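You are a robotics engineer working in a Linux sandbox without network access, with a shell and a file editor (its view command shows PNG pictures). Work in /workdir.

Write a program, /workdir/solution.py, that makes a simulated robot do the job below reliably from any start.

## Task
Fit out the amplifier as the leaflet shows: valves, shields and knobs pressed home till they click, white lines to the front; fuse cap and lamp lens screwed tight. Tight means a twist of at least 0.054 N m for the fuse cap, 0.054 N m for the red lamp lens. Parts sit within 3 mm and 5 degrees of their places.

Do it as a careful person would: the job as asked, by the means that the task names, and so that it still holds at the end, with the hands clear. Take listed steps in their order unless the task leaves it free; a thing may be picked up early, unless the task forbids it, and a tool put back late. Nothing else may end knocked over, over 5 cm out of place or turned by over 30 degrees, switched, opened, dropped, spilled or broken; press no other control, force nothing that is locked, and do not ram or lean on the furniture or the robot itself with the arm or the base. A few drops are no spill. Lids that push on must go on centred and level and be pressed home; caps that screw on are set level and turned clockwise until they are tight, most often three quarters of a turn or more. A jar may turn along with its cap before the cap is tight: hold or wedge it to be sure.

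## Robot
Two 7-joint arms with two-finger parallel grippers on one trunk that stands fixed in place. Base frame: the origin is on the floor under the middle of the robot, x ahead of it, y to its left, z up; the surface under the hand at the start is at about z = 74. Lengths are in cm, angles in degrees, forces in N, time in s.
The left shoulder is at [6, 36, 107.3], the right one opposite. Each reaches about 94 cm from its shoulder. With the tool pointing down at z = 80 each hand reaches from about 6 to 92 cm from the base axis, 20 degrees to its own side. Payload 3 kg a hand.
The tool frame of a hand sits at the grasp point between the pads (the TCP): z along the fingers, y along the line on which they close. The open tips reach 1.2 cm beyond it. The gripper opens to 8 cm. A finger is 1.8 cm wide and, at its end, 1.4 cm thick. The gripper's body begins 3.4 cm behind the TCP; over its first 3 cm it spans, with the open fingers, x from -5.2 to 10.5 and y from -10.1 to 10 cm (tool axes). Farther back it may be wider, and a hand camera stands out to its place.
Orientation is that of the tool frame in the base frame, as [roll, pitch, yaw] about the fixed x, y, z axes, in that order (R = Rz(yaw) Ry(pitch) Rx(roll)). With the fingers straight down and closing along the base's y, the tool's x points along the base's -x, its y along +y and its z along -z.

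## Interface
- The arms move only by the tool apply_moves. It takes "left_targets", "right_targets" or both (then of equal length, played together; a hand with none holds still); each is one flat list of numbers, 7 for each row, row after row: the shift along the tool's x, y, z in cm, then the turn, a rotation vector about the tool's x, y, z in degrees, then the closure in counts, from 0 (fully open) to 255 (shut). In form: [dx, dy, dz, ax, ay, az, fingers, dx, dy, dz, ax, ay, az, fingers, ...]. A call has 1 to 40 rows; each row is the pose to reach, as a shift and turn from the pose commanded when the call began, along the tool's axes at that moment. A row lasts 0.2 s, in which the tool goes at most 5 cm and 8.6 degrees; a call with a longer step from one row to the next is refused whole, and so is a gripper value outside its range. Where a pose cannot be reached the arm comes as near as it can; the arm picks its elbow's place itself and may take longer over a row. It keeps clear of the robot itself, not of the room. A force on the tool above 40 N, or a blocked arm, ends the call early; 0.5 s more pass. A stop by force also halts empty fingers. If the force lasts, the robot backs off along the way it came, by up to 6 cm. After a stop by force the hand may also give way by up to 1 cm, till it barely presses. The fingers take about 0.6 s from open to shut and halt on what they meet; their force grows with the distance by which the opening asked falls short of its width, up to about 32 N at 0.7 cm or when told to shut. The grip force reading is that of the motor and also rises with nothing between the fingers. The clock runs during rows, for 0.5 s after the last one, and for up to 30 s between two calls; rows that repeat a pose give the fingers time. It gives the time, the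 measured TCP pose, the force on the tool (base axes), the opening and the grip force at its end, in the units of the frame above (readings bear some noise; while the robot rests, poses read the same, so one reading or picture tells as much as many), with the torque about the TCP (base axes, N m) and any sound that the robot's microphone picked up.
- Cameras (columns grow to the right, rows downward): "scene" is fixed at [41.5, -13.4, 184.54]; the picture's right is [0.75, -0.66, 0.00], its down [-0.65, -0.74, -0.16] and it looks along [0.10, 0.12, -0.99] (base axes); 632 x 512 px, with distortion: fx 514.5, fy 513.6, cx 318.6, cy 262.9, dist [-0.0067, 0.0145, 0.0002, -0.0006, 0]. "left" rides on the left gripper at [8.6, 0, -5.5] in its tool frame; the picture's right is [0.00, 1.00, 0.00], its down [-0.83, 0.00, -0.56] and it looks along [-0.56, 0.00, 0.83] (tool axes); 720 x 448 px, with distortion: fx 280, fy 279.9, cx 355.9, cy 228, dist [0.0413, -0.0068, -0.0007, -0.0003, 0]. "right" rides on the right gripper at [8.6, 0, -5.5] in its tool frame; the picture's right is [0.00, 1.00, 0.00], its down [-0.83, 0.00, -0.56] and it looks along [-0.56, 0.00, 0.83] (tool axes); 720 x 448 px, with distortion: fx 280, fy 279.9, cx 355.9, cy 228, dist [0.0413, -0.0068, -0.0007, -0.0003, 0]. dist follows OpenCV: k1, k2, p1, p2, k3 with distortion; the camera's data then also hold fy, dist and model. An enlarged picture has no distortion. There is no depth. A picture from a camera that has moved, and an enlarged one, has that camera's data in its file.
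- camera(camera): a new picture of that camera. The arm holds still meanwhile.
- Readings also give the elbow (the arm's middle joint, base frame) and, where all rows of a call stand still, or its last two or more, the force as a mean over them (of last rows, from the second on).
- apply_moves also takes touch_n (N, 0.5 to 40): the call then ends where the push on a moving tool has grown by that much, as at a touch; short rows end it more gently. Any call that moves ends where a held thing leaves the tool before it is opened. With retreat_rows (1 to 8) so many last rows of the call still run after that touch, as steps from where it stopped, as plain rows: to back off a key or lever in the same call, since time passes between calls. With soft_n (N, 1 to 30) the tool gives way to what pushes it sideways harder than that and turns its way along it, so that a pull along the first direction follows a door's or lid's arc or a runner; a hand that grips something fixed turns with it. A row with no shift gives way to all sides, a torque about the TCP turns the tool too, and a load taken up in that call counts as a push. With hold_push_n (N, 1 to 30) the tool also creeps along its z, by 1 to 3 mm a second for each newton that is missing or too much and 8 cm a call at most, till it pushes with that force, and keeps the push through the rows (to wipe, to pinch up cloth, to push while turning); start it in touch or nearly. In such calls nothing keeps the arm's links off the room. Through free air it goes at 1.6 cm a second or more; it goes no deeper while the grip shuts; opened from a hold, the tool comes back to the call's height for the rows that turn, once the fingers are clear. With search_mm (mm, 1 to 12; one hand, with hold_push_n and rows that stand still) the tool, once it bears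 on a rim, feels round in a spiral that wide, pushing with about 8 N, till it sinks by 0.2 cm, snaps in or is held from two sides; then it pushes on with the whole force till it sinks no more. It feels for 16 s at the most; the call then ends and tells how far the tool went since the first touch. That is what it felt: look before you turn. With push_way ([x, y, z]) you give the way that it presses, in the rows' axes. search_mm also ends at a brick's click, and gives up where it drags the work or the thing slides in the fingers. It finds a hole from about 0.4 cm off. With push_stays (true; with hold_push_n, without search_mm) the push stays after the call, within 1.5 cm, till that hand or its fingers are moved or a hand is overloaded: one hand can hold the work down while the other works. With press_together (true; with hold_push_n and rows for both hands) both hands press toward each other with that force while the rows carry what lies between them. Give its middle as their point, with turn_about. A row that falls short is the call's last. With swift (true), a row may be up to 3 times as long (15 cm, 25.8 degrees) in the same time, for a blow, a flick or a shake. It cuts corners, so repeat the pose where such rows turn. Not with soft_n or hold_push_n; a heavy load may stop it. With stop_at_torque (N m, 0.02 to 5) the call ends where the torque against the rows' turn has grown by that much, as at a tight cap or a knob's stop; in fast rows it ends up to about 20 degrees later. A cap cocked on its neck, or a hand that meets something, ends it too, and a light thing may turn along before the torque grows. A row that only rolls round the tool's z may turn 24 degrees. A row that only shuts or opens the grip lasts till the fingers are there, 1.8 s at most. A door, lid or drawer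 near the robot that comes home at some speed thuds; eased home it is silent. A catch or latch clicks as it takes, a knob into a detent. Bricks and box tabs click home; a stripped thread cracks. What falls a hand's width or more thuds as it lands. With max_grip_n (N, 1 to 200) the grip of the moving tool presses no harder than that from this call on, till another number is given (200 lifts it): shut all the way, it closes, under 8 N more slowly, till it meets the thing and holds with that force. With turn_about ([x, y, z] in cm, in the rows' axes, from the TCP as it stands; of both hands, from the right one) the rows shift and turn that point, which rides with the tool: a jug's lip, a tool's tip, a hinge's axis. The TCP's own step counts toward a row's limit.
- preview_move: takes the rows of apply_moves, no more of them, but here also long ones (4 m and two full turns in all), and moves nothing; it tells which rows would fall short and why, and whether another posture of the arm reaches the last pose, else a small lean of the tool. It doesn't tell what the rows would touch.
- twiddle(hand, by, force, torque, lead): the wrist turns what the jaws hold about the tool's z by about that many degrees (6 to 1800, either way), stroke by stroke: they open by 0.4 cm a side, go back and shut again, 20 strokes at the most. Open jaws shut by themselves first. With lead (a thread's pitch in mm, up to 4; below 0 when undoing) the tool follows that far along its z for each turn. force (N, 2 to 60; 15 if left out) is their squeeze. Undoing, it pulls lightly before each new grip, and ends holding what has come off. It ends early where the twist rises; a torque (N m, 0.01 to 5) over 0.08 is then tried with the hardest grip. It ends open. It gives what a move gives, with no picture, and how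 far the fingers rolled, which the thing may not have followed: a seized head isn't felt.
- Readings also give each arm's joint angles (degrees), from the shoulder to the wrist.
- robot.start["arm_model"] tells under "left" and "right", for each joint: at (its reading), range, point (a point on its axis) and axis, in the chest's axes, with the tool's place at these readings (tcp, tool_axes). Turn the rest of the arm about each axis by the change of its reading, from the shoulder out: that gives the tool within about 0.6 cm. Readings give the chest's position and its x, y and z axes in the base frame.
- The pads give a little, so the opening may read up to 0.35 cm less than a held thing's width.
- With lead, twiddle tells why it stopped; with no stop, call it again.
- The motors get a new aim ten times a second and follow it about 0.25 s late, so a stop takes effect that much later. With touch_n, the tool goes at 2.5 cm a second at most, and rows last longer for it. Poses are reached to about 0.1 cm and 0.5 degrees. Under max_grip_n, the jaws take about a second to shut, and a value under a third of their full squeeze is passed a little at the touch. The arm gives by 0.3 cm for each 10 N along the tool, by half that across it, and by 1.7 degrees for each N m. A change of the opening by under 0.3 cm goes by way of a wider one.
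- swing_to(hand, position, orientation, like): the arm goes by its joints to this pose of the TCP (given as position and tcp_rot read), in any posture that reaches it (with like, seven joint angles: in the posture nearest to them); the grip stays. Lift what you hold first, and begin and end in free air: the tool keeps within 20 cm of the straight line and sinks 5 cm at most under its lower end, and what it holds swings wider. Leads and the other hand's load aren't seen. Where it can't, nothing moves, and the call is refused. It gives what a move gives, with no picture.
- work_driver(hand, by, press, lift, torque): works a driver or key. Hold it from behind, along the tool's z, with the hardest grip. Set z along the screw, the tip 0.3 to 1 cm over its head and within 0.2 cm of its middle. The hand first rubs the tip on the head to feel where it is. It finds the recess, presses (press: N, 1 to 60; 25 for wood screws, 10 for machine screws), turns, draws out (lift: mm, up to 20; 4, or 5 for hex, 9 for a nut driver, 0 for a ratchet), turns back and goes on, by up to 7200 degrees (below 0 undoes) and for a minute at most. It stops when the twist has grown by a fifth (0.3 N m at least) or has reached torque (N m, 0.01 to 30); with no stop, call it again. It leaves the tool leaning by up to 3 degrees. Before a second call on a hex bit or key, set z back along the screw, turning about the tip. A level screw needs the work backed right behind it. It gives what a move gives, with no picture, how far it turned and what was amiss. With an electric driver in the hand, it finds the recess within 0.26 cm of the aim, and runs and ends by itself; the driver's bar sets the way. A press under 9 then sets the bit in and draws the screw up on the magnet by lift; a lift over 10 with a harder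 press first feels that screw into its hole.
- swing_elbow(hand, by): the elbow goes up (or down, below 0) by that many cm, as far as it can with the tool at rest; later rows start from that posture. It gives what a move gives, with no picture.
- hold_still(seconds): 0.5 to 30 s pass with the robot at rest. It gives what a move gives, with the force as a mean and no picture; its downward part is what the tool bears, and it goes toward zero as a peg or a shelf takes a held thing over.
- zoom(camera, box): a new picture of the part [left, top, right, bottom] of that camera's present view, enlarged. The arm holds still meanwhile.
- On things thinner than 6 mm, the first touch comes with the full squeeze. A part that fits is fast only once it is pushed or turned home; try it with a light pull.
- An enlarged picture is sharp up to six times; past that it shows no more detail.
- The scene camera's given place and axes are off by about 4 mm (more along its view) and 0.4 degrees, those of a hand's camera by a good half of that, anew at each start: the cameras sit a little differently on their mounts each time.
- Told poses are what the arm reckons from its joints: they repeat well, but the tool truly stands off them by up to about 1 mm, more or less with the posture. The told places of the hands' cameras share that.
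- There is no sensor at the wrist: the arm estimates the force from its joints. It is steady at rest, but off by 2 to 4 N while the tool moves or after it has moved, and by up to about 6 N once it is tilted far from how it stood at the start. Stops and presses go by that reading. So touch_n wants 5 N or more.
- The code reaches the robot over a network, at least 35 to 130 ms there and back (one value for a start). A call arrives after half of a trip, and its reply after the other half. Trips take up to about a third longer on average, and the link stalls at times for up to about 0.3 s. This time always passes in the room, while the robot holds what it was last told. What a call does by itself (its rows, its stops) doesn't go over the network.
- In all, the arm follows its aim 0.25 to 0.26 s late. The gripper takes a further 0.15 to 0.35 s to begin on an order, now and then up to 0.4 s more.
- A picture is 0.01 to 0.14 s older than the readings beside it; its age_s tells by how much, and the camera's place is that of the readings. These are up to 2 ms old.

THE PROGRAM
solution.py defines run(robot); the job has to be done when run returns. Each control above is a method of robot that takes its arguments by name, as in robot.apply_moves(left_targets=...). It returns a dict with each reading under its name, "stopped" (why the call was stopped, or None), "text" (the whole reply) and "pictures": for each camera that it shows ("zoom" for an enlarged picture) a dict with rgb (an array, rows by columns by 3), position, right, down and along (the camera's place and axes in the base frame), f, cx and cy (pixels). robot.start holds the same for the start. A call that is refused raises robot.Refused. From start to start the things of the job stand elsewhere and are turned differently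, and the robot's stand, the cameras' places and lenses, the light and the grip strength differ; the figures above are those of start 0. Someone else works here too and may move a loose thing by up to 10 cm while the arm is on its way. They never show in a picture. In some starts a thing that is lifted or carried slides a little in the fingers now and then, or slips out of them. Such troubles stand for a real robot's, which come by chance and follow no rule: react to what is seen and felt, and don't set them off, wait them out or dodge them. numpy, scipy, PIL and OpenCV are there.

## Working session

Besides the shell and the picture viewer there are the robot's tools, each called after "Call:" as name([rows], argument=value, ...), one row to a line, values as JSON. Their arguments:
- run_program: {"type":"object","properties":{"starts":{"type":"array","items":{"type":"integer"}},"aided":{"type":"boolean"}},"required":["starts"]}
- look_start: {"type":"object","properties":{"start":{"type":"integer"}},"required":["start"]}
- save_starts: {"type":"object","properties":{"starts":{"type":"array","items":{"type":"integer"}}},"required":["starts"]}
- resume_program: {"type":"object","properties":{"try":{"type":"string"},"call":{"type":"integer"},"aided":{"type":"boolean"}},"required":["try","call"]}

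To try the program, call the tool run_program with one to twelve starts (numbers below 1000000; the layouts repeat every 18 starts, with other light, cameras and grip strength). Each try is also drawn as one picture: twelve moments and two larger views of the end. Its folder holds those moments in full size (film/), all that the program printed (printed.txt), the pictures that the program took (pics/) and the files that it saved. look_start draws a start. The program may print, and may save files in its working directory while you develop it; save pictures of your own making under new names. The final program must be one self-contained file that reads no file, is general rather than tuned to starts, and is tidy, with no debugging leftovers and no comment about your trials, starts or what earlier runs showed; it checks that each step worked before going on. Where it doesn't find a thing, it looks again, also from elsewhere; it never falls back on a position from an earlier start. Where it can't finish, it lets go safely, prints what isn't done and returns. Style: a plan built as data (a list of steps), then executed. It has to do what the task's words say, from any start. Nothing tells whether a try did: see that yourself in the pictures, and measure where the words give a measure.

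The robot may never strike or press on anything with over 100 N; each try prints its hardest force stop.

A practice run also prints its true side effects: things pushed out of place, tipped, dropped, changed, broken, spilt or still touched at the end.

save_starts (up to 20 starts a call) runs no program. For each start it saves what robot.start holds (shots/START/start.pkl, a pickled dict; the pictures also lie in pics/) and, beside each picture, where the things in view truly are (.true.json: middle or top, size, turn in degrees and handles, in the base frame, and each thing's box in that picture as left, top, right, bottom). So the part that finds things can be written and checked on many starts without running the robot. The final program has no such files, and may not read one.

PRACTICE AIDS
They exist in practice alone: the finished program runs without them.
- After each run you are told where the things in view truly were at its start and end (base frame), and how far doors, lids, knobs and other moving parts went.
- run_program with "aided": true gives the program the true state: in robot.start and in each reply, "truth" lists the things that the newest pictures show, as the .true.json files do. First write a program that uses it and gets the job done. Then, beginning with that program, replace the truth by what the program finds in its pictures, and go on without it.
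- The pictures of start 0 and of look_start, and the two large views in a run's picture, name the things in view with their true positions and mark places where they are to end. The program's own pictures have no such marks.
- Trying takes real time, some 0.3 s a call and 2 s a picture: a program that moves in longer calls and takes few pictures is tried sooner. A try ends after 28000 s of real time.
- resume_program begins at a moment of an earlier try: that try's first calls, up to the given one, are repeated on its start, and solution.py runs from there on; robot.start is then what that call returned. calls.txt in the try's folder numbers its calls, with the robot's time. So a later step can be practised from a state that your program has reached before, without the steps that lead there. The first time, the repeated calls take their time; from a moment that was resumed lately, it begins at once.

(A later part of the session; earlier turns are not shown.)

Call:
run_program(starts=[58,59,60,61,62,63,64,65])

```text
start 58: the program ran to its end; ended at 2563 s after 1632 calls; force stops 0; side effects: none; picture: runs/031_start58/film.png
truly, at the start (base frame, cm): fuse middle [58.5, 15.5, 75.9], turned -64.0 degrees; small preamp valve middle [62.3, 17.4, 77.7], turned -64.0 degrees; valve shield middle [75.3, -27.0, 76.9], turned -113.0 degrees; small preamp valve middle [68.6, 20.4, 77.7], turned -64.0 degrees; valve shield middle [73.1, -42.2, 76.9], turned -89.0 degrees; small preamp valve middle [74.9, 23.5, 77.7], turned -64.0 degrees; valve shield middle [80.6, -40.0, 76.9], turned -67.0 degrees; black power valve middle [64.9, 25.3, 79.5], turned -64.0 degrees; black power valve middle [71.1, 28.4, 79.5], turned -64.0 degrees; red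 rectifier valve middle [58.6, 22.2, 78.7], turned -64.0 degrees; cream knob middle [55.9, -28.4, 74.8], turned -107.0 degrees; cream knob middle [74.6, -36.0, 74.8], turned -99.0 degrees; cream knob middle [52.6, -36.0, 74.8], turned -84.0 degrees; cream knob middle [78.9, -34.2, 74.8], turned -111.0 degrees; cream knob middle [66.4, -38.7, 74.8], turned -83.0 degrees; fuse cap middle [82.8, -44.7, 75.0], turned 24.0 degrees
truly, at the end (base frame, cm): fuse middle [64.1, -20.2, 81.2], turned -35.0 degrees; small preamp valve middle [70.4, 8.0, 82.3], turned -90.0 degrees; valve shield middle [70.4, 8.0, 82.7], turned -152.0 degrees; small preamp valve middle [70.4, 2.6, 82.4], turned -89.0 degrees; valve shield middle [70.4, 2.6, 82.7], turned -125.0 degrees; small preamp valve middle [70.4, -2.8, 82.4], turned -90.0 degrees; valve shield middle [70.4, -2.8, 82.7], turned -111.0 degrees; black power valve middle [70.4, -8.7, 84.8], turned -89.0 degrees; black power valve middle [70.4, -14.4, 84.8], turned -89.0 degrees; red rectifier valve middle [70.4, -20.1, 84.0], turned -91.0 degrees; cream knob middle [64.1, 8.0, 80.7], turned -88.0 degrees; cream knob middle [64.1, 3.3, 80.7], turned -89.0 degrees; cream knob middle [64.1, -6.1, 80.7], turned -90.0 degrees; cream knob middle [64.1, -1.4, 80.7], turned -89.0 degrees; cream knob middle [64.1, -10.8, 80.7], turned -90.0 degrees; fuse cap middle [64.1, -20.2, 82.2], turned 115.0 degrees
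Trouble with the power valve: it does not go into its place.
All parts are fitted.

start 59: the program ran to its end; ended at 1856 s after 1275 calls; force stops 0; side effects: none; picture: runs/031_start59/film.png
truly, at the start (base frame, cm): fuse middle [54.7, 28.3, 75.9], turned -60.0 degrees; small preamp valve middle [58.3, 30.4, 77.7], turned -60.0 degrees; valve shield middle [77.9, -20.9, 76.9], turned -99.0 degrees; small preamp valve middle [64.4, 33.8, 77.7], turned -60.0 degrees; valve shield middle [72.0, -24.9, 76.9], turned -124.0 degrees; small preamp valve middle [70.4, 37.3, 77.7], turned -60.0 degrees; valve shield middle [79.8, -31.4, 76.9], turned -88.0 degrees; black power valve middle [60.3, 38.5, 79.5], turned -60.0 degrees; black power valve middle [66.4, 41.9, 79.5], turned -60.0 degrees; red rectifier valve middle [54.3, 35.0, 78.7], turned -60.0 degrees; cream knob middle [46.5, -8.0, 74.8], turned -127.0 degrees; cream knob middle [49.7, -24.1, 74.8], turned -89.0 degrees; cream knob middle [66.9, -32.8, 74.8], turned -121.0 degrees; cream knob middle [62.5, -18.4, 74.8], turned 17.0 degrees; cream knob middle [65.0, -26.7, 74.8], turned -116.0 degrees; fuse cap middle [71.3, -15.8, 75.0], turned 67.0 degrees
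truly, at the end (base frame, cm): fuse middle [59.1, -10.2, 81.2], turned -78.0 degrees; small preamp valve middle [65.4, 18.0, 82.4], turned -91.0 degrees; valve shield middle [65.4, 7.2, 82.7], turned -63.0 degrees; valve shield middle [65.4, 18.0, 82.7], turned -79.0 degrees; valve shield middle [65.4, 12.6, 82.7], turned -53.0 degrees; black power valve middle [65.5, 1.3, 84.8], turned -90.0 degrees; black power valve middle [65.5, -4.4, 84.8], turned -90.0 degrees; red rectifier valve middle [65.5, -10.1, 84.1], turned -90.0 degrees; cream knob middle [59.1, 18.0, 80.7], turned -89.0 degrees; cream knob middle [59.1, 13.3, 80.7], turned -91.0 degrees; cream knob middle [59.1, 8.6, 80.7], turned -90.0 degrees; cream knob middle [59.1, -0.8, 80.7], turned -90.0 degrees; cream knob middle [59.1, 3.9, 80.7], turned -90.0 degrees; fuse cap middle [59.1, -10.2, 82.2], turned 22.0 degrees; red lamp lens middle [59.1, -5.5, 81.0], turned -173.0 degrees; valve rack middle [61.7, 35.9, 74.9], turned -61.0 degrees
All parts are fitted.

start 60: the program ran to its end; ended at 1898 s after 1262 calls; force stops 0; side effects: none; picture: runs/031_start60/film.png
truly, at the start (base frame, cm): fuse middle [57.9, 26.5, 75.9], turned -77.0 degrees; small preamp valve middle [62.0, 27.4, 77.7], turned -77.0 degrees; valve shield middle [84.6, -26.4, 76.9], turned -76.0 degrees; small preamp valve middle [68.8, 29.0, 77.7], turned -77.0 degrees; valve shield middle [70.2, -33.5, 76.9], turned -102.0 degrees; small preamp valve middle [75.7, 30.5, 77.7], turned -77.0 degrees; valve shield middle [85.4, -31.8, 76.9], turned -147.0 degrees; black power valve middle [66.4, 34.6, 79.5], turned -77.0 degrees; black power valve middle [73.2, 36.1, 79.5], turned -77.0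 degrees; red rectifier valve middle [59.5, 33.0, 78.7], turned -77.0 degrees; cream knob middle [51.9, -21.6, 74.8], turned -115.0 degrees; cream knob middle [47.6, -18.6, 74.8], turned -76.0 degrees; cream knob middle [49.1, -31.1, 74.8], turned -89.0 degrees; cream knob middle [59.0, -25.3, 74.8], turned -111.0 degrees; cream knob middle [73.3, -20.8, 74.8], turned -3.0 degrees; fuse cap middle [54.3, -33.2, 75.0], turned 79.0 degrees
truly, at the end (base frame, cm): fuse middle [59.1, -15.2, 81.2], turned -39.0 degrees; valve shield middle [65.4, 2.2, 82.7], turned -32.0 degrees; valve shield middle [65.4, 13.0, 82.7], turned 113.0 degrees; valve shield middle [65.4, 7.6, 82.7], turned -147.0 degrees; black power valve middle [65.4, -3.7, 84.8], turned -90.0 degrees; black power valve middle [65.5, -9.4, 84.8], turned -90.0 degrees; red rectifier valve middle [65.4, -15.1, 84.0], turned -90.0 degrees; cream knob middle [59.1, -1.1, 80.7], turned -90.0 degrees; cream knob middle [59.1, 13.0, 80.7], turned -92.0 degrees; cream knob middle [59.1, 8.3, 80.7], turned -91.0 degrees; cream knob middle [59.1, -5.8, 80.7], turned -90.0 degrees; cream knob middle [59.1, 3.6, 80.7], turned -89.0 degrees; fuse cap middle [59.1, -15.2, 82.2], turned 160.0 degrees; red lamp lens middle [59.1, -10.5, 81.0], turned 95.0 degrees; red jack plug middle [61.2, -43.3, 74.7], turned -90.0 degrees; valve rack middle [67.0, 31.6, 74.9], turned -77.0 degrees
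All parts are fitted.

start 61: the program ran to its end; ended at 1716 s after 1159 calls; force stops 0; side effects: none; picture: runs/031_start61/film.png
truly, at the start (base frame, cm): fuse middle [61.5, 22.4, 75.9], turned -91.0 degrees; small preamp valve middle [65.7, 22.4, 77.7], turned -91.0 degrees; valve shield middle [74.9, -25.0, 76.9], turned -73.0 degrees; small preamp valve middle [72.7, 22.2, 77.7], turned -91.0 degrees; valve shield middle [80.7, -20.0, 76.9], turned -105.0 degrees; small preamp valve middle [79.7, 22.1, 77.7], turned -91.0 degrees; valve shield middle [72.0, -30.1, 76.9], turned -101.0 degrees; black power valve middle [71.7, 28.2, 79.5], turned -91.0 degrees; black power valve middle [78.7, 28.1, 79.5], turned -91.0 degrees; red rectifier valve middle [64.7, 28.4, 78.7], turned -91.0 degrees; cream knob middle [50.1, -11.3, 74.8], turned -121.0 degrees; cream knob middle [54.7, -33.8, 74.8], turned -118.0 degrees; cream knob middle [59.7, -34.3, 74.8], turned -84.0 degrees; cream knob middle [59.7, -24.5, 74.8], turned -144.0 degrees; cream knob middle [67.4, -29.8, 74.8], turned 18.0 degrees; fuse cap middle [83.1, -31.5, 75.0], turned -87.0 degrees
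truly, at the end (base frame, cm): fuse middle [59.1, -15.2, 81.2], turned 5.0 degrees; small preamp valve middle [65.4, 13.0, 82.3], turned -90.0 degrees; valve shield middle [65.4, 13.0, 82.7], turned 72.0 degrees; valve shield middle [65.4, 2.2, 82.7], turned -83.0 degrees; valve shield middle [65.4, 7.6, 82.7], turned -65.0 degrees; black power valve middle [65.5, -3.7, 84.8], turned -90.0 degrees; black power valve middle [65.4, -9.4, 84.8], turned -91.0 degrees; red rectifier valve middle [65.4, -15.1, 84.0], turned -90.0 degrees; cream knob middle [59.1, -1.1, 80.7], turned -89.0 degrees; cream knob middle [59.1, 13.0, 80.7], turned -92.0 degrees; cream knob middle [59.1, 3.6, 80.7], turned -89.0 degrees; cream knob middle [59.1, -5.8, 80.7], turned -89.0 degrees; cream knob middle [59.1, 8.3, 80.7], turned -90.0 degrees; fuse cap middle [59.1, -15.2, 82.2], turned -42.0 degrees; red lamp lens middle [59.1, -10.5, 81.0], turned 83.0 degrees; red jack plug middle [61.2, -43.3, 74.7], turned -90.0 degrees
All parts are fitted.

start 62: the program ran to its end; ended at 2229 s after 1447 calls; force stops 0; side effects: none; picture: runs/031_start62/film.png
truly, at the start (base frame, cm): fuse middle [62.8, 34.9, 75.9], turned -91.0 degrees; small preamp valve middle [67.0, 34.9, 77.7], turned -91.0 degrees; valve shield middle [79.2, -15.0, 76.9], turned -59.0 degrees; small preamp valve middle [74.0, 34.8, 77.7], turned -91.0 degrees; valve shield middle [88.7, -20.2, 76.9], turned -114.0 degrees; small preamp valve middle [81.0, 34.7, 77.7], turned -91.0 degrees; valve shield middle [79.1, -30.8, 76.9], turned -86.0 degrees; black power valve middle [72.9, 40.8, 79.5], turned -91.0 degrees; black power valve middle [79.9, 40.7, 79.5], turned -91.0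 degrees; red rectifier valve middle [65.9, 40.9, 78.7], turned -91.0 degrees; cream knob middle [69.3, -12.5, 74.8], turned -67.0 degrees; cream knob middle [50.0, -12.7, 74.8], turned 121.0 degrees; cream knob middle [57.6, -25.2, 74.8], turned -80.0 degrees; cream knob middle [60.1, -14.3, 74.8], turned -97.0 degrees; cream knob middle [79.2, -23.3, 74.8], turned 108.0 degrees; fuse cap middle [88.1, -27.1, 75.0], turned -54.0 degrees
truly, at the end (base frame, cm): small preamp valve middle [65.4, 23.0, 82.4], turned -91.0 degrees; valve shield middle [65.4, 23.0, 82.7], turned -9.0 degrees; small preamp valve middle [65.4, 17.6, 82.4], turned -91.0 degrees; valve shield middle [65.4, 12.2, 82.7], turned -24.0 degrees; small preamp valve middle [65.4, 12.2, 82.4], turned -91.0 degrees; valve shield middle [65.4, 17.6, 82.7], turned -42.0 degrees; black power valve middle [65.4, 6.3, 84.8], turned -91.0 degrees; black power valve middle [65.4, 0.6, 84.8], turned -90.0 degrees; red rectifier valve middle [65.3, -5.1, 84.0], turned -89.0 degrees; cream knob middle [59.1, 8.9, 80.7], turned -90.0 degrees; cream knob middle [59.1, 23.0, 80.7], turned -90.0 degrees; cream knob middle [59.1, 13.6, 80.7], turned -92.0 degrees; cream knob middle [59.1, 4.2, 80.7], turned -90.0 degrees; cream knob middle [59.1, 18.3, 80.7], turned -90.0 degrees; fuse cap middle [59.1, -5.2, 82.2], turned -24.0 degrees; red lamp lens middle [59.1, -0.5, 81.0], turned -135.0 degrees
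Trouble with the knob: the right hand was held up (stopped in row 13 (right hand): the held thing left the tool; the commanded pose is now the measured one).
All parts are fitted.

start 63: the program ran to its end; ended at 2180 s after 1446 calls; force stops 0; side effects: none; picture: runs/031_start63/film.png
truly, at the start (base frame, cm): fuse middle [57.9, 43.3, 75.9], turned -119.0 degrees; small preamp valve middle [61.6, 41.3, 77.7], turned -119.0 degrees; valve shield middle [77.6, -11.8, 76.9], turned -127.0 degrees; small preamp valve middle [67.7, 37.9, 77.7], turned -119.0 degrees; valve shield middle [77.6, -17.6, 76.9], turned -78.0 degrees; small preamp valve middle [73.9, 34.6, 77.7], turned -119.0 degrees; valve shield middle [78.1, -29.8, 76.9], turned -97.0 degrees; black power valve middle [69.5, 43.8, 79.5], turned -119.0 degrees; black power valve middle [75.7, 40.4, 79.5], turned -119.0 degrees; red rectifier valve middle [63.4, 47.1, 78.7], turned -119.0 degrees; cream knob middle [47.2, -8.7, 74.8], turned -77.0 degrees; cream knob middle [56.0, -14.7, 74.8], turned -118.0 degrees; cream knob middle [71.5, -21.7, 74.8], turned -54.0 degrees; cream knob middle [69.6, -11.2, 74.8], turned -149.0 degrees; cream knob middle [65.3, -25.0, 74.8], turned -119.0 degrees; fuse cap middle [47.2, -1.4, 75.0], turned 68.0 degrees
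truly, at the end (base frame, cm): valve shield middle [65.4, 12.2, 82.7], turned -52.0 degrees; valve shield middle [65.4, 17.6, 82.7], turned -53.0 degrees; valve shield middle [65.4, 23.0, 82.7], turned -31.0 degrees; black power valve middle [65.5, 6.3, 84.8], turned -91.0 degrees; black power valve middle [65.5, 0.6, 84.8], turned -91.0 degrees; red rectifier valve middle [65.4, -5.1, 84.0], turned -88.0 degrees; cream knob middle [59.1, 23.0, 80.7], turned -90.0 degrees; cream knob middle [59.1, 4.2, 80.7], turned -91.0 degrees; cream knob middle [59.1, 13.6, 80.7], turned -90.0 degrees; cream knob middle [59.1, 8.9, 80.7], turned -89.0 degrees; cream knob middle [59.1, 18.3, 80.7], turned -90.0 degrees; fuse cap middle [59.1, -5.2, 82.2], turned 108.0 degrees; red lamp lens middle [59.1, -0.5, 81.0], turned -89.0 degrees; red jack plug middle [61.2, -33.3, 74.7], turned -90.0 degrees; red jack plug middle [61.2, -37.7, 74.7], turned -90.0 degrees; yellow jack plug middle [61.2, -41.8, 74.7], turned -90.0 degrees
All parts are fitted.

start 64: the program ran to its end; ended at 1846 s after 1197 calls; force stops 0; side effects: none; picture: runs/031_start64/film.png
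truly, at the start (base frame, cm): fuse middle [67.6, 27.6, 75.9], turned -79.0 degrees; small preamp valve middle [71.7, 28.4, 77.7], turned -79.0 degrees; valve shield middle [77.9, -19.3, 76.9], turned -111.0 degrees; small preamp valve middle [78.6, 29.7, 77.7], turned -79.0 degrees; valve shield middle [75.3, -28.9, 76.9], turned -70.0 degrees; small preamp valve middle [85.5, 30.9, 77.7], turned -79.0 degrees; valve shield middle [82.3, -29.5, 76.9], turned -104.0 degrees; black power valve middle [76.3, 35.3, 79.5], turned -79.0 degrees; black power valve middle [83.2, 36.6, 79.5], turned -79.0 degrees; red rectifier valve middle [69.4, 34.1, 78.7], turned -79.0 degrees; cream knob middle [60.1, -20.9, 74.8], turned -92.0 degrees; cream knob middle [62.1, -27.3, 74.8], turned -74.0 degrees; cream knob middle [69.2, -33.4, 74.8], turned -121.0 degrees; cream knob middle [67.6, -17.2, 74.8], turned -67.0 degrees; cream knob middle [70.4, -24.9, 74.8], turned -119.0 degrees; fuse cap middle [84.2, -35.1, 75.0], turned 160.0 degrees
truly, at the end (base frame, cm): fuse middle [64.1, -10.3, 81.2], turned 61.0 degrees; small preamp valve middle [70.3, 18.0, 82.3], turned -89.0 degrees; valve shield middle [70.4, 7.2, 82.7], turned -111.0 degrees; valve shield middle [70.3, 18.0, 82.7], turned -143.0 degrees; valve shield middle [70.4, 12.6, 82.7], turned -8.0 degrees; black power valve middle [70.4, 1.3, 84.8], turned -89.0 degrees; black power valve middle [70.4, -4.4, 84.8], turned -89.0 degrees; red rectifier valve middle [70.5, -10.1, 84.0], turned -90.0 degrees; cream knob middle [64.0, 18.0, 80.7], turned -91.0 degrees; cream knob middle [64.1, 13.3, 80.7], turned -90.0 degrees; cream knob middle [64.1, 8.6, 80.7], turned -89.0 degrees; cream knob middle [64.1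, -0.8, 80.7], turned -90.0 degrees; cream knob middle [64.1, 3.9, 80.7], turned -90.0 degrees; fuse cap middle [64.1, -10.2, 82.2], turned 116.0 degrees; red lamp lens middle [64.1, -5.5, 81.0], turned 93.0 degrees; red jack plug middle [66.2, -38.3, 74.7], turned -90.0 degrees
All parts are fitted.

start 65: the program ran to its end; ended at 2073 s after 1372 calls; force stops 0; side effects: none; picture: runs/031_start65/film.png
truly, at the start (base frame, cm): fuse middle [53.4, 32.2, 75.9], turned -121.0 degrees; small preamp valve middle [57.0, 30.0, 77.7], turned -121.0 degrees; valve shield middle [87.3, -18.3, 76.9], turned -106.0 degrees; small preamp valve middle [63.1, 26.4, 77.7], turned -121.0 degrees; valve shield middle [89.9, -25.9, 76.9], turned -95.0 degrees; small preamp valve middle [69.1, 22.8, 77.7], turned -121.0 degrees; valve shield middle [73.2, -36.8, 76.9], turned -102.0 degrees; black power valve middle [65.1, 32.2, 79.5], turned -121.0 degrees; black power valve middle [71.1, 28.6, 79.5], turned -121.0 degrees; red rectifier valve middle [59.1, 35.8, 78.7], turned -121.0 degrees; cream knob middle [60.6, -24.9, 74.8], turned -96.0 degrees; cream knob middle [53.5, -20.7, 74.8], turned -61.0 degrees; cream knob middle [58.3, -29.4, 74.8], turned -126.0 degrees; cream knob middle [76.5, -20.7, 74.8], turned -81.0 degrees; cream knob middle [71.2, -21.1, 74.8], turned -96.0 degrees; fuse cap middle [91.9, -18.7, 75.0], turned 103.0 degrees
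truly, at the end (base frame, cm): small preamp valve middle [65.4, 13.0, 82.4], turned -91.0 degrees; valve shield middle [65.4, 7.6, 82.7], turned -16.0 degrees; small preamp valve middle [65.4, 7.6, 82.3], turned -89.0 degrees; valve shield middle [65.4, 2.2, 82.7], turned 10.0 degrees; small preamp valve middle [65.4, 2.2, 82.4], turned -89.0 degrees; valve shield middle [65.4, 13.0, 82.7], turned 119.0 degrees; black power valve middle [65.5, -3.7, 84.8], turned -90.0 degrees; black power valve middle [65.5, -9.4, 84.8], turned -91.0 degrees; red rectifier valve middle [65.5, -15.1, 84.0], turned -89.0 degrees; cream knob middle [59.1, 3.6, 80.7], turned -90.0 degrees; cream knob middle [59.1, 8.3, 80.7], turned -89.0 degrees; cream knob middle [59.1, 13.0, 80.7], turned -90.0 degrees; cream knob middle [59.1, -1.1, 80.7], turned -88.0 degrees; cream knob middle [59.1, -5.8, 80.7], turned -90.0 degrees; fuse cap middle [59.1, -15.2, 82.2], turned 109.0 degrees; red lamp lens middle [59.1, -10.5, 81.0], turned 172.0 degrees
All parts are fitted.
```

```bash
cd /workdir && cat dev/lg.sh && grep -n "Trouble\|STEP\|perform" runs/031_start58/log.txt | head -40; wc -l runs/031_start58/log.txt; head -c 1500 runs/031_start58/log.txt
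```

```text
#!/bin/bash
# lg.sh RUN_START from to [width]: log lines by call number
awk -v a=$2 -v b=$3 '$1+0>=a && $1+0<=b' /workdir/runs/${1/_/_start}/log.txt | sed -E 's/np.float64\((-?[0-9]+\.[0-9]{0,2})[0-9]*\)/\1/g; s/Frame\(origin=array//g; s/([0-9]\.[0-9]{2})[0-9]+/\1/g; s/ +/ /g; s/; the commanded pose is now the measured one//' | cut -c1-${4:-190}
82:581 PRINT Trouble with the power valve: it does not go into its place.
201 runs/031_start58/log.txt
71 right Frame(origin=array([70.93, -5.98, 74.04]), yaw=np.float64(0.07169379754496495)) [-0.13 -0.    0.17  0.15  0.14 -0.18]
71 left Frame(origin=array([70.99, -6.06, 74.01]), yaw=np.float64(-0.15480746084417127)) [-0.61 -0.07  0.53 -0.   -0.15 -0.  ]
71 Frame(origin=array([62.25, 17.28, 74.  ]), yaw=np.float64(26.129522746648952)) Frame(origin=array([ 88.52, -15.71,  74.  ]), yaw=np.float64(5.0)) Frame(origin=array([71.15, 53.44, 74.01]), yaw=np.float64(-0.15480746084417127))
71 PARTS eld[ 75.2 -27. ]/0 eld[ 73.1 -42.2]/0 eld[ 80.6 -39.9]/0 nob[ 55.8 -28.4]/-14 nob[ 74.4 -36. ]/-17 nob[ 78.8 -34.2]/-35 nob[ 52.6 -36. ]/3 nob[ 66.2 -38.8]/5 cap[ 82.7 -44.3]/0 ens[ 53.8 -23.4]/0
71 FETCH preamp valve left m2.3 [62.25 17.28 75.1 ] turn 26 yaw -59>-85 lean 0 roll 0 open 3.0 tilt 0>0 -> [70.42  7.95 79.71] t=129
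74   sight 1.32 [0.08 0.   0.  ]
85   gap 2.06 37.1 [ 10.  34.   8. 116.  -9.  30. -34.]
88   joints [ 12.  42.  14.  90. -12.  50. -54.]
106    ! ['heard: snap']
108   push True 0.71[-4 0 4] 0.62[-4 1 5] 0.59[-6 2 7] 0.49[-6 2 8] 0.44[-6 2 9] 0.37[-7 2 10] 0.15[-7 2 9] 0.02[-8 2 10]* 0.01[-9 2 14] 0.01[-10 3 15] end 0.01
109   ease [-0.03  0.01  0.76] [-9.  1. 14.] [-2. -2.  2.]
115   TURN -0.5617232637657139 True []
115 FETCH preamp valve left m2.2 [68.53 20.36 75.1 ] turn 26 yaw -69>-95 lean -10 roll 0 open 3.0 tilt 0>0 -> [70.41  2.55 79.71] t=203
118   sight 1.54 [ 0.08 -0.07  0.  ]
129   gap 2.06 36.7 [ 12.  42.   4.  99. -15.  45. -43.]
139   joints [ 22.  48.  1
```

View /workdir/runs/031_start58/film.png

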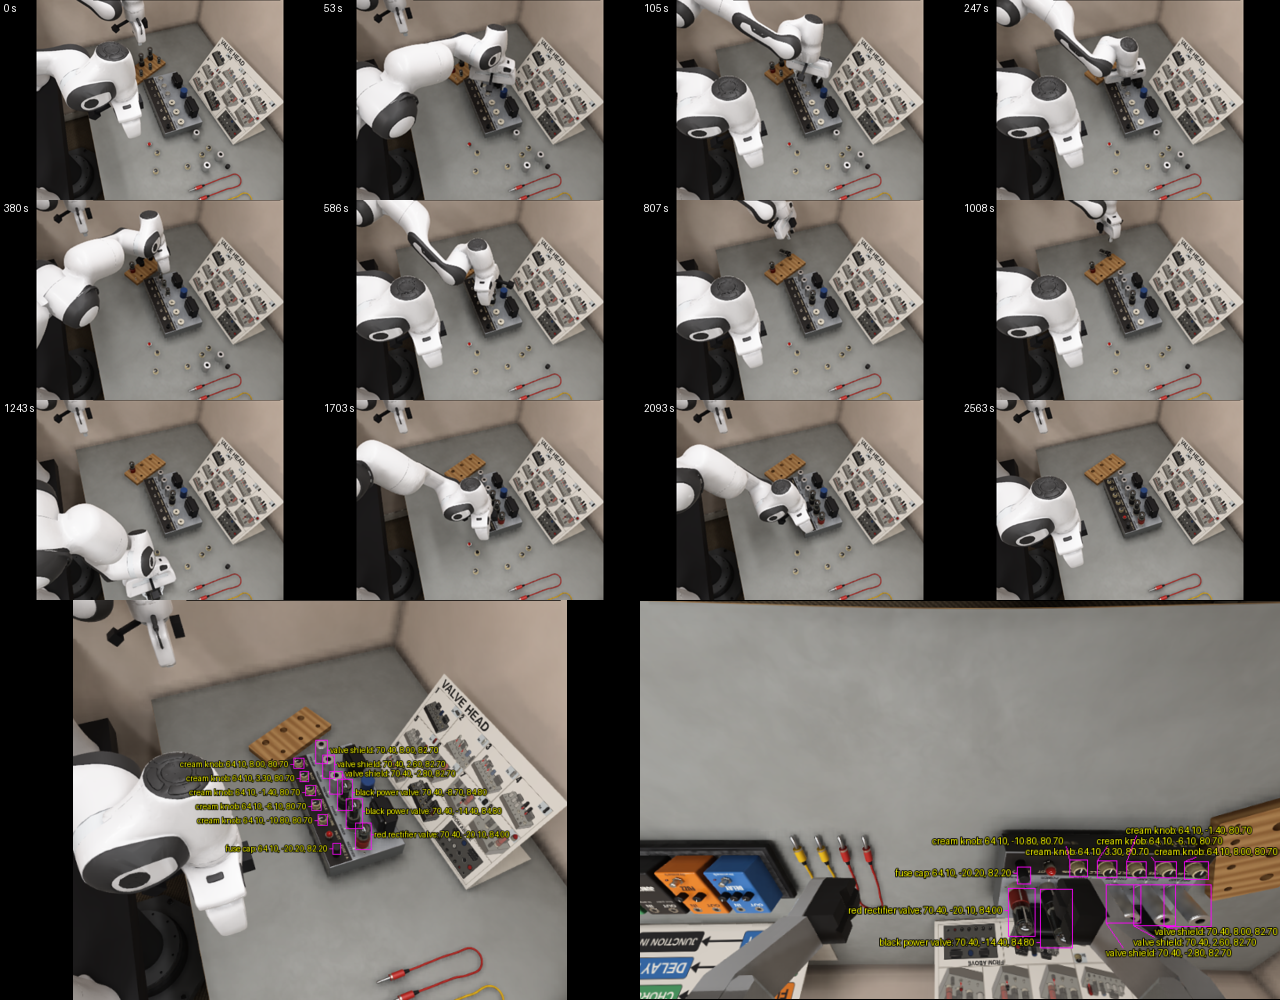

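```bash
cd /workdir && dev/lg.sh 031_58 430 860 230
```

```text
430 ease [ 0.04 -0.06 0.82] [-3. 0. 13.] [-0. -2. 1.]
437 TURN 0.05 True []
437 FETCH power valve left m1.9 [71.1 28.3 74.4] turn 26 yaw -39>-65 lean 20 roll 0 open 3.9 tilt 0>0 -> [ 70.36 -14.45 79.71] t=647
440 sight 1.42 [0.11 0. 0. ]
451 gap 2.76 36.9 [ -1. 34. 9. 114. 22. 16. -55.]
461 joints [ 28. 52. 13. 69. -0. 42. -30.]
466 push False 2.12[-1 -1 5] 2.10[-1 -1 7] 2.08[-1 -0 9] end 2.08
473 push False 2.07[-2 -0 4] 2.09[-1 0 5] 2.09[-1 -2 7] 2.09[-2 -1 9] end 2.09
480 push False 2.23[-2 0 5] 2.21[-4 1 7] 2.15[-2 0 8] 2.10[-3 1 10] end 2.10
487 push False 2.19[-1 0 5] 2.19[-0 -0 5] 2.19[-1 -0 8] 2.12[-2 1 11] end 2.12
495 push False 2.37[-1 1 4] 2.34[-1 0 7] 2.17[1 0 7] 2.15[0 1 8] 2.11[0 1 10] 2.05[-1 3 12] end 2.05
502 push False 2.06[-1 0 4] 2.06[-1 -1 6] 2.06[-2 -1 8] 2.06[-2 -1 9] end 2.06
508 push False 2.20[1 1 6] 2.17[0 2 9] 2.14[0 2 11] end 2.14
515 push False 2.16[0 -0 5] 2.16[-1 -0 6] 2.14[-1 0 8] 2.13[-1 0 10] end 2.13
522 push False 2.24[-2 0 4] 2.24[-3 1 7] 2.20[-2 0 8] 2.14[-3 1 9] end 2.14
529 push False 2.24[-1 0 4] 2.24[-0 0 5] 2.24[-1 -1 8] 2.16[-1 -0 9] end 2.16
537 push False 2.41[-2 0 5] 2.41[-0 -0 5] 2.34[-2 0 8] 2.27[-1 1 8] 2.14[-1 1 9] 2.11[-2 2 11] end 2.11
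544 push False 2.15[-1 -0 4] 2.14[-1 -1 6] 2.14[-2 -0 8] 2.14[-1 -1 9] end 2.14
551 push False 2.30[-2 0 4] 2.30[-2 -0 5] 2.28[-4 0 8] 2.20[-3 0 9] 2.17[-2 1 11] end 2.17
558 push False 2.23[0 -1 7] 2.23[1 -2 8] 2.20[1 -3 10] end 2.20
566 push False 2.48[-2 0 4] 2.48[-2 1 6] 2.38[-2 1 8] 2.36[-1 1 8] 2.19[-2 2 8] 2.16[-3 3 10] end 2.16
573 push False 2.26[-0 -1 4] 2.26[1 -1 6] 2.25[0 -2 8] 2.25[0 -2 10] end 2.25
581 push False 2.59[-2 1 6] 2.49[-2 1 7] 2.39[-2 2 9] 2.21[-2 2 9] 2.21[-2 1 11] 2.18[-3 2 13] end 2.18
581 RAISE it does not go into its place
581 PRINT Trouble with the power valve: it does not go into its place.
582 RAISE the left hand was held up (None)
583 ! ["stopped in row 6 (left hand): the force on the tool changed by as much as was asked; the commanded pose now lies on the row's line, as far along as the tool got"]
628 AGAIN 59 [([70.93, -5.98, 74.04]), yaw=0.07), ([70.99, -6.06, 74.01]), yaw=-0.15)] ([62.25, 17.28, 74. ]), yaw=26.12)
630 SWING l [28. 46. 0. 71. 11. 66. 73.] [ 16. 17. 12. 105. -4. 59. 66.] 6s strain 0.0
639 SWING r [ 1. 25. 20. 109. -18. 39. 32.] [ 13. 2. 3. 124. -0. 54. 17.] 5s strain 0.0
645 EXAMINE 64 power [ 70.36 -14.45 84.81] turn -0 tilt 0 => 0.03 power [ 70.15 -12.2 81.58] turn 84 tilt 105 []
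655 SWING l [ 18. 30. -16. 105. 25. 46. -94.] [ 31. 0. -26. 126. 0. 54. -43.] 5s strain 0.1
660 SWING l [ 32. 26. -25. 116. 18. 32. -5.] [ 22. -2. -15. 129. -1. 53. 8.] 5s strain 0.0
663 EXAMINE 69 power [71.1 28.3 79.5] turn 26 tilt 0 => 0.22 power [71.74 32.91 75.06] turn 318 tilt 76 []
665 SWING l [ 29. 32. -21. 103. 1. 47. 90.] [ 26. 1. -18. 125. 0. 53. 57.] 17s strain 0.0
677 SWING l [ 23. 25. -21. 120. 17. 27. -10.] [ 11. -5. -7. 133. -1. 52. 5.] 5s strain 0.0
680 EXAMINE 74 power [69.54 34.34 79.1 ] turn 0 tilt 0 => 1.02 power [69.54 33.7 76.96] turn 295 tilt 108 []
680 FETCH power valve left m1.9 [71.59 29.29 78.5 ] turn 295 yaw -65>-180 lean -0 roll 0 open 3.9 tilt 108>90 -> [43.91 4.02 75.6 ] t=1036
682 SWING l [ 18. 29. -14. 109. -5. 42. 89.] [ 14. -3. -10. 130. -1. 53. 52.] 18s strain 0.0
689 gap 2.87 37.3 [ -0. 42. 2. 106. -3. 33. -61.]
695 push False 0.54[0 1 6] end 0.54
699 SWING l [ 24. 26. 9. 132. -60. 15. -92.] [ 28. -14. 0. 143. 0. 52. -77.] 7s strain 0.0
711 SWING l [ 48. -3. -3. 160. 44. -4. -40.] [ 20. -27. 2. 154. 1. 53. 4.] 4s strain 0.0
714 EXAMINE 79 power [49.01 4. 75.6 ] turn -180 tilt 90 => 1.10 power [49.33 3.68 75.59] turn -181 tilt 92 []
714 FETCH power valve right m2.1 [44.24 3.74 75.81] turn -181 yaw 179>-90 lean 0 roll -0 open 3.9 tilt 92>90 -> [ 48.86 -53.1 75.6 ] t=1123
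715 ELBOW 39.3
728 gap 2.83 36.6 [ 15. 42. 26. 115. -35. 31. -114.]
739 push False 0.03[-2 2 6] end 0.03
754 EXAMINE 84 power [ 48.87 -48. 75.6 ] turn -90 tilt 90 => 1.21 power [ 48.87 -48. 75.59] turn -90 tilt 92 []
754 FETCH power valve right m1.3 [ 48.86 -53.09 75.81] turn -90 yaw 90>75 lean -40 roll 0 open 3.9 tilt 92>0 -> [ 70.35 -14.39 79.74] t=1214
756 SWING r [ 2. 10. -18. 137. 5. 44. -180.] [ -2. -25. -2. 152. -1. 52. -71.] 14s strain 0.0
768 gap 2.83 37.0 [ -5. 27. 2. 138. -76. 43. -22.]
771 SWING r [ -5. 22. 3. 140. -73. 43. -26.] [ 2. -29. 0. 155. -0. 54. -22.] 6s strain 0.0
780 joints [ 14. 29. -4. 108. 80. 48. -124.]
797 ! ['heard: snap']
799 push True 1.43[-1 1 4] 1.26[-1 1 4] 1.19[-1 1 6] 1.05[-1 1 6] 0.90[-0 0 4] 0.89[-1 -0 6] 0.81[-2 -0 9] 0.76[-3 -1 11] 0.71[-3 -1 14] 0.67[-4 -1 16] 0.63[-5 -1 18] 0.34[-4 -0 14]* 0.26[-4 -1 15] 0.26[-5 -1 18] end 0.26
800 ease [ 0.02 -0.03 0.86] [-6. -4. 18.] [-1. -2. 3.]
804 SWING r [ 14. 28. -3. 108. 78. 48. -122.] [ 16. 5. 0. 120. -0. 55. -32.] 6s strain 0.0
808 TURN 9.40 True []
829 push True 0.10[-4 0 6] 0.10[-4 -0 10] 0.10[-5 -0 13] 0.10[-4 -1 14] 0.09[-7 -2 18] 0.08[-6 -3 20] 0.02[-6 -2 22] 0.01[-6 -2 24] 0.01[-6 -2 27] end 0.01
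830 ease [0.02 0.04 0.96] [-2. -2. 18.] [ 1. -2. 4.]
837 TURN 0.91 True []
837 FETCH rectifier left m2.3 [58.53 22.14 74.4 ] turn 26 yaw 26>-0 lean 0 roll 0 open 3.9 tilt 0>0 -> [49.01 4. 74.01] t=1340
841 sight 1.23 [0.11 0.11 0. ]
852 gap 2.9 36.9 [ 16. 26. -1. 128. 0. 26. 41.]
```

```bash
cd /workdir && for s in 58 59 60 61 62 63 64 65; do echo "== $s: pops $(grep -c 'pop' runs/031_start$s/log.txt) thuds $(grep -c 'thud' runs/031_start$s/log.txt) fetches $(grep -c FETCH runs/031_start$s/log.txt) turns $(grep -c TURN runs/031_start$s/log.txt)"; grep '!' runs/031_start$s/log.txt | grep -v "snap'\]" | sed 's/; the commanded pose is now the measured one//' | cut -c1-170; done
```

```text
== 58: pops 3 thuds 0 fetches 21 turns 15
583    ! ["stopped in row 6 (left hand): the force on the tool changed by as much as was asked; the commanded pose now lies on the row's line, as far along as the tool go
1076    ! ['stopped in row 3 (right hand): the torque grew by the amount asked']
1077    ! ['stopped in row 3 (right hand): the torque grew by the amount asked']
1294    ! ['stopped in row 3 (right hand): the torque grew by the amount asked']
1295    ! ['stopped in row 3 (right hand): the torque grew by the amount asked']
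1347    ! ['heard: pop']
1367    ! ['heard: pop']
1558    ! ['heard: pop']
== 59: pops 2 thuds 0 fetches 17 turns 12
756    ! ['stopped in row 3 (right hand): the torque grew by the amount asked']
757    ! ['stopped in row 3 (right hand): the torque grew by the amount asked']
971    ! ['stopped in row 2 (right hand): the torque grew by the amount asked']
972    ! ['stopped in row 2 (right hand): the torque grew by the amount asked']
1185    ! ['heard: pop']
1204    ! ['heard: pop']
== 60: pops 3 thuds 0 fetches 20 turns 13
667    ! ['stopped in row 4 (right hand): the torque grew by the amount asked']
668    ! ['stopped in row 3 (right hand): the torque grew by the amount asked']
926    ! ['stopped in row 2 (right hand): the torque grew by the amount asked']
927    ! ['stopped in row 2 (right hand): the torque grew by the amount asked']
1132    ! ['heard: pop']
1226    ! ['heard: pop']
1244    ! ['heard: pop']
== 61: pops 0 thuds 0 fetches 18 turns 11
657    ! ['stopped in row 3 (right hand): the torque grew by the amount asked']
658    ! ['stopped in row 3 (right hand): the torque grew by the amount asked']
869    ! ['stopped in row 3 (right hand): the torque grew by the amount asked']
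870    ! ['stopped in row 2 (right hand): the torque grew by the amount asked']
== 62: pops 6 thuds 0 fetches 23 turns 15
664    ! ['stopped in row 2 (right hand): the torque grew by the amount asked']
665    ! ['stopped in row 3 (right hand): the torque grew by the amount asked']
673    ! ['the right forearm leant on something, up to 6 N']
674    ! ['the right forearm leant on something, up to 6 N']
675    ! ['the right forearm leant on something, up to 7 N']
676    ! ['the right forearm leant on something, up to 7 N']
677    ! ['the right forearm leant on something, up to 7 N']
678    ! ['the right forearm leant on something, up to 5 N']
679    ! ['the right forearm leant on something, up to 5 N']
681    ! ['the right forearm leant on something, up to 5 N']
682    ! ['the right forearm leant on something, up to 8 N']
683    ! ['the right forearm leant on something, up to 7 N']
860    ! ['stopped in row 3 (right hand): the torque grew by the amount asked']
861    ! ['stopped in row 3 (right hand): the torque grew by the amount asked']
959    ! ['heard: pop']
1110    ! ['heard: pop']
1129    ! ['heard: pop']
1212    ! ['heard: pop']
1230    ! ['heard: pop']
1263    ! ['stopped in row 13 (right hand): the held thing left the tool']
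1429    ! ['heard: pop']
== 63: pops 11 thuds 0 fetches 22 turns 19
141    ! ['heard: pop']
703    ! ['stopped in row 3 (right hand): the torque grew by the amount asked']
704    ! ['stopped in row 2 (right hand): the torque grew by the amount asked']
898    ! ['stopped in row 2 (right hand): the torque grew by the amount asked']
899    ! ['stopped in row 2 (right hand): the torque grew by the amount asked']
1087    ! ['heard: pop']
1099    ! ['heard: pop']
1110    ! ['heard: pop']
1217    ! ['heard: pop']
1241    ! ['heard: pop']
1324    ! ['heard: pop']
1351    ! ['heard: pop']
1380    ! ['heard: pop']
1410    ! ['heard: pop']
1429    ! ['heard: pop']
== 64: pops 2 thuds 0 fetches 18 turns 12
688    ! ['stopped in row 3 (right hand): the torque grew by the amount asked']
689    ! ['stopped in row 3 (right hand): the torque grew by the amount asked']
883    ! ['stopped in row 4 (right hand): the torque grew by the amount asked']
884    ! ['stopped in row 3 (right hand): the torque grew by the amount asked']
1083    ! ['heard: pop']
1103    ! ['heard: pop']
== 65: pops 3 thuds 0 fetches 23 turns 14
705    ! ['stopped in row 3 (right hand): the torque grew by the amount asked']
706    ! ['stopped in row 3 (right hand): the torque grew by the amount asked']
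921    ! ['stopped in row 6 (right hand): the torque grew by the amount asked']
922    ! ['stopped in row 1 (right hand): the torque grew by the amount asked']
995    ! ['heard: pop']
1145    ! ['heard: pop']
1335    ! ['heard: pop']
```

```bash
cd /workdir && sed -n '580,586p' runs/031_start58/calls.txt | cut -c1-260; echo; dev/lg.sh 031_62 660 720 200; sed -n '668,686p' runs/031_start62/calls.txt | cut -c1-200; grep -c leant runs/0{27,29,30,31}_*/log.txt | grep -v ':0'
```

```text
580 791.9 s apply_moves
581 792.7 s apply_moves
582 801.2 s apply_moves
583 802.9 s apply_moves
584 804.5 s apply_moves
585 807.3 s apply_moves
586 812.2 s apply_moves

664 ! ['stopped in row 2 (right hand): the torque grew by the amount asked']
665 ! ['stopped in row 3 (right hand): the torque grew by the amount asked']
668 FETCH lamp lens right m1.3 [ 83.9 -14.9 74. ] turn 0 yaw 20>5 lean 30 roll 0 open 2.6 tilt 0>0 -> [59.09 -0.53 80. ] t=1017
673 ! ['the right forearm leant on something, up to 6 N']
674 ! ['the right forearm leant on something, up to 6 N']
675 ! ['the right forearm leant on something, up to 7 N']
676 ! ['the right forearm leant on something, up to 7 N']
677 ! ['the right forearm leant on something, up to 7 N']
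678 ! ['the right forearm leant on something, up to 5 N']
679 ! ['the right forearm leant on something, up to 5 N']
681 ! ['the right forearm leant on something, up to 5 N']
682 ! ['the right forearm leant on something, up to 8 N']
682 gap 1.6 31.0 [ 19. 64. -3. 76. 19. 10. -20.]
683 ! ['the right forearm leant on something, up to 7 N']
685 SWING r [ 19. 60. -4. 78. 19. 12. -19.] [14. 27. 0. 88. 0. 65. -1.] 6s strain 0.0
694 joints [ 55. 32. -24. 121. -40. 5. 71.]
707 push False 0.54[-2 -1 6] end 0.54
708 ease [0.01 0.04 0.24] [-2. 1. 4.] [-1. 2. 1.]
668 1016.6 s apply_moves
669 1022.6 s apply_moves
670 1023.7 s hold_still
671 1023.7 s zoom
672 1025.7 s apply_moves
673 1027.5 s apply_moves
674 1028.5 s hold_still
675 1029.3 s apply_moves
676 1030.3 s hold_still
677 1031.2 s apply_moves
678 1032.3 s hold_still
679 1033.2 s apply_moves
680 1034.3 s hold_still
681 1035.0 s apply_moves
682 1036.2 s apply_moves
683 1037.9 s apply_moves
684 1042.3 s apply_moves
685 1043.5 s swing_to
686 1048.4 s apply_moves
runs/031_start62/log.txt:10
```

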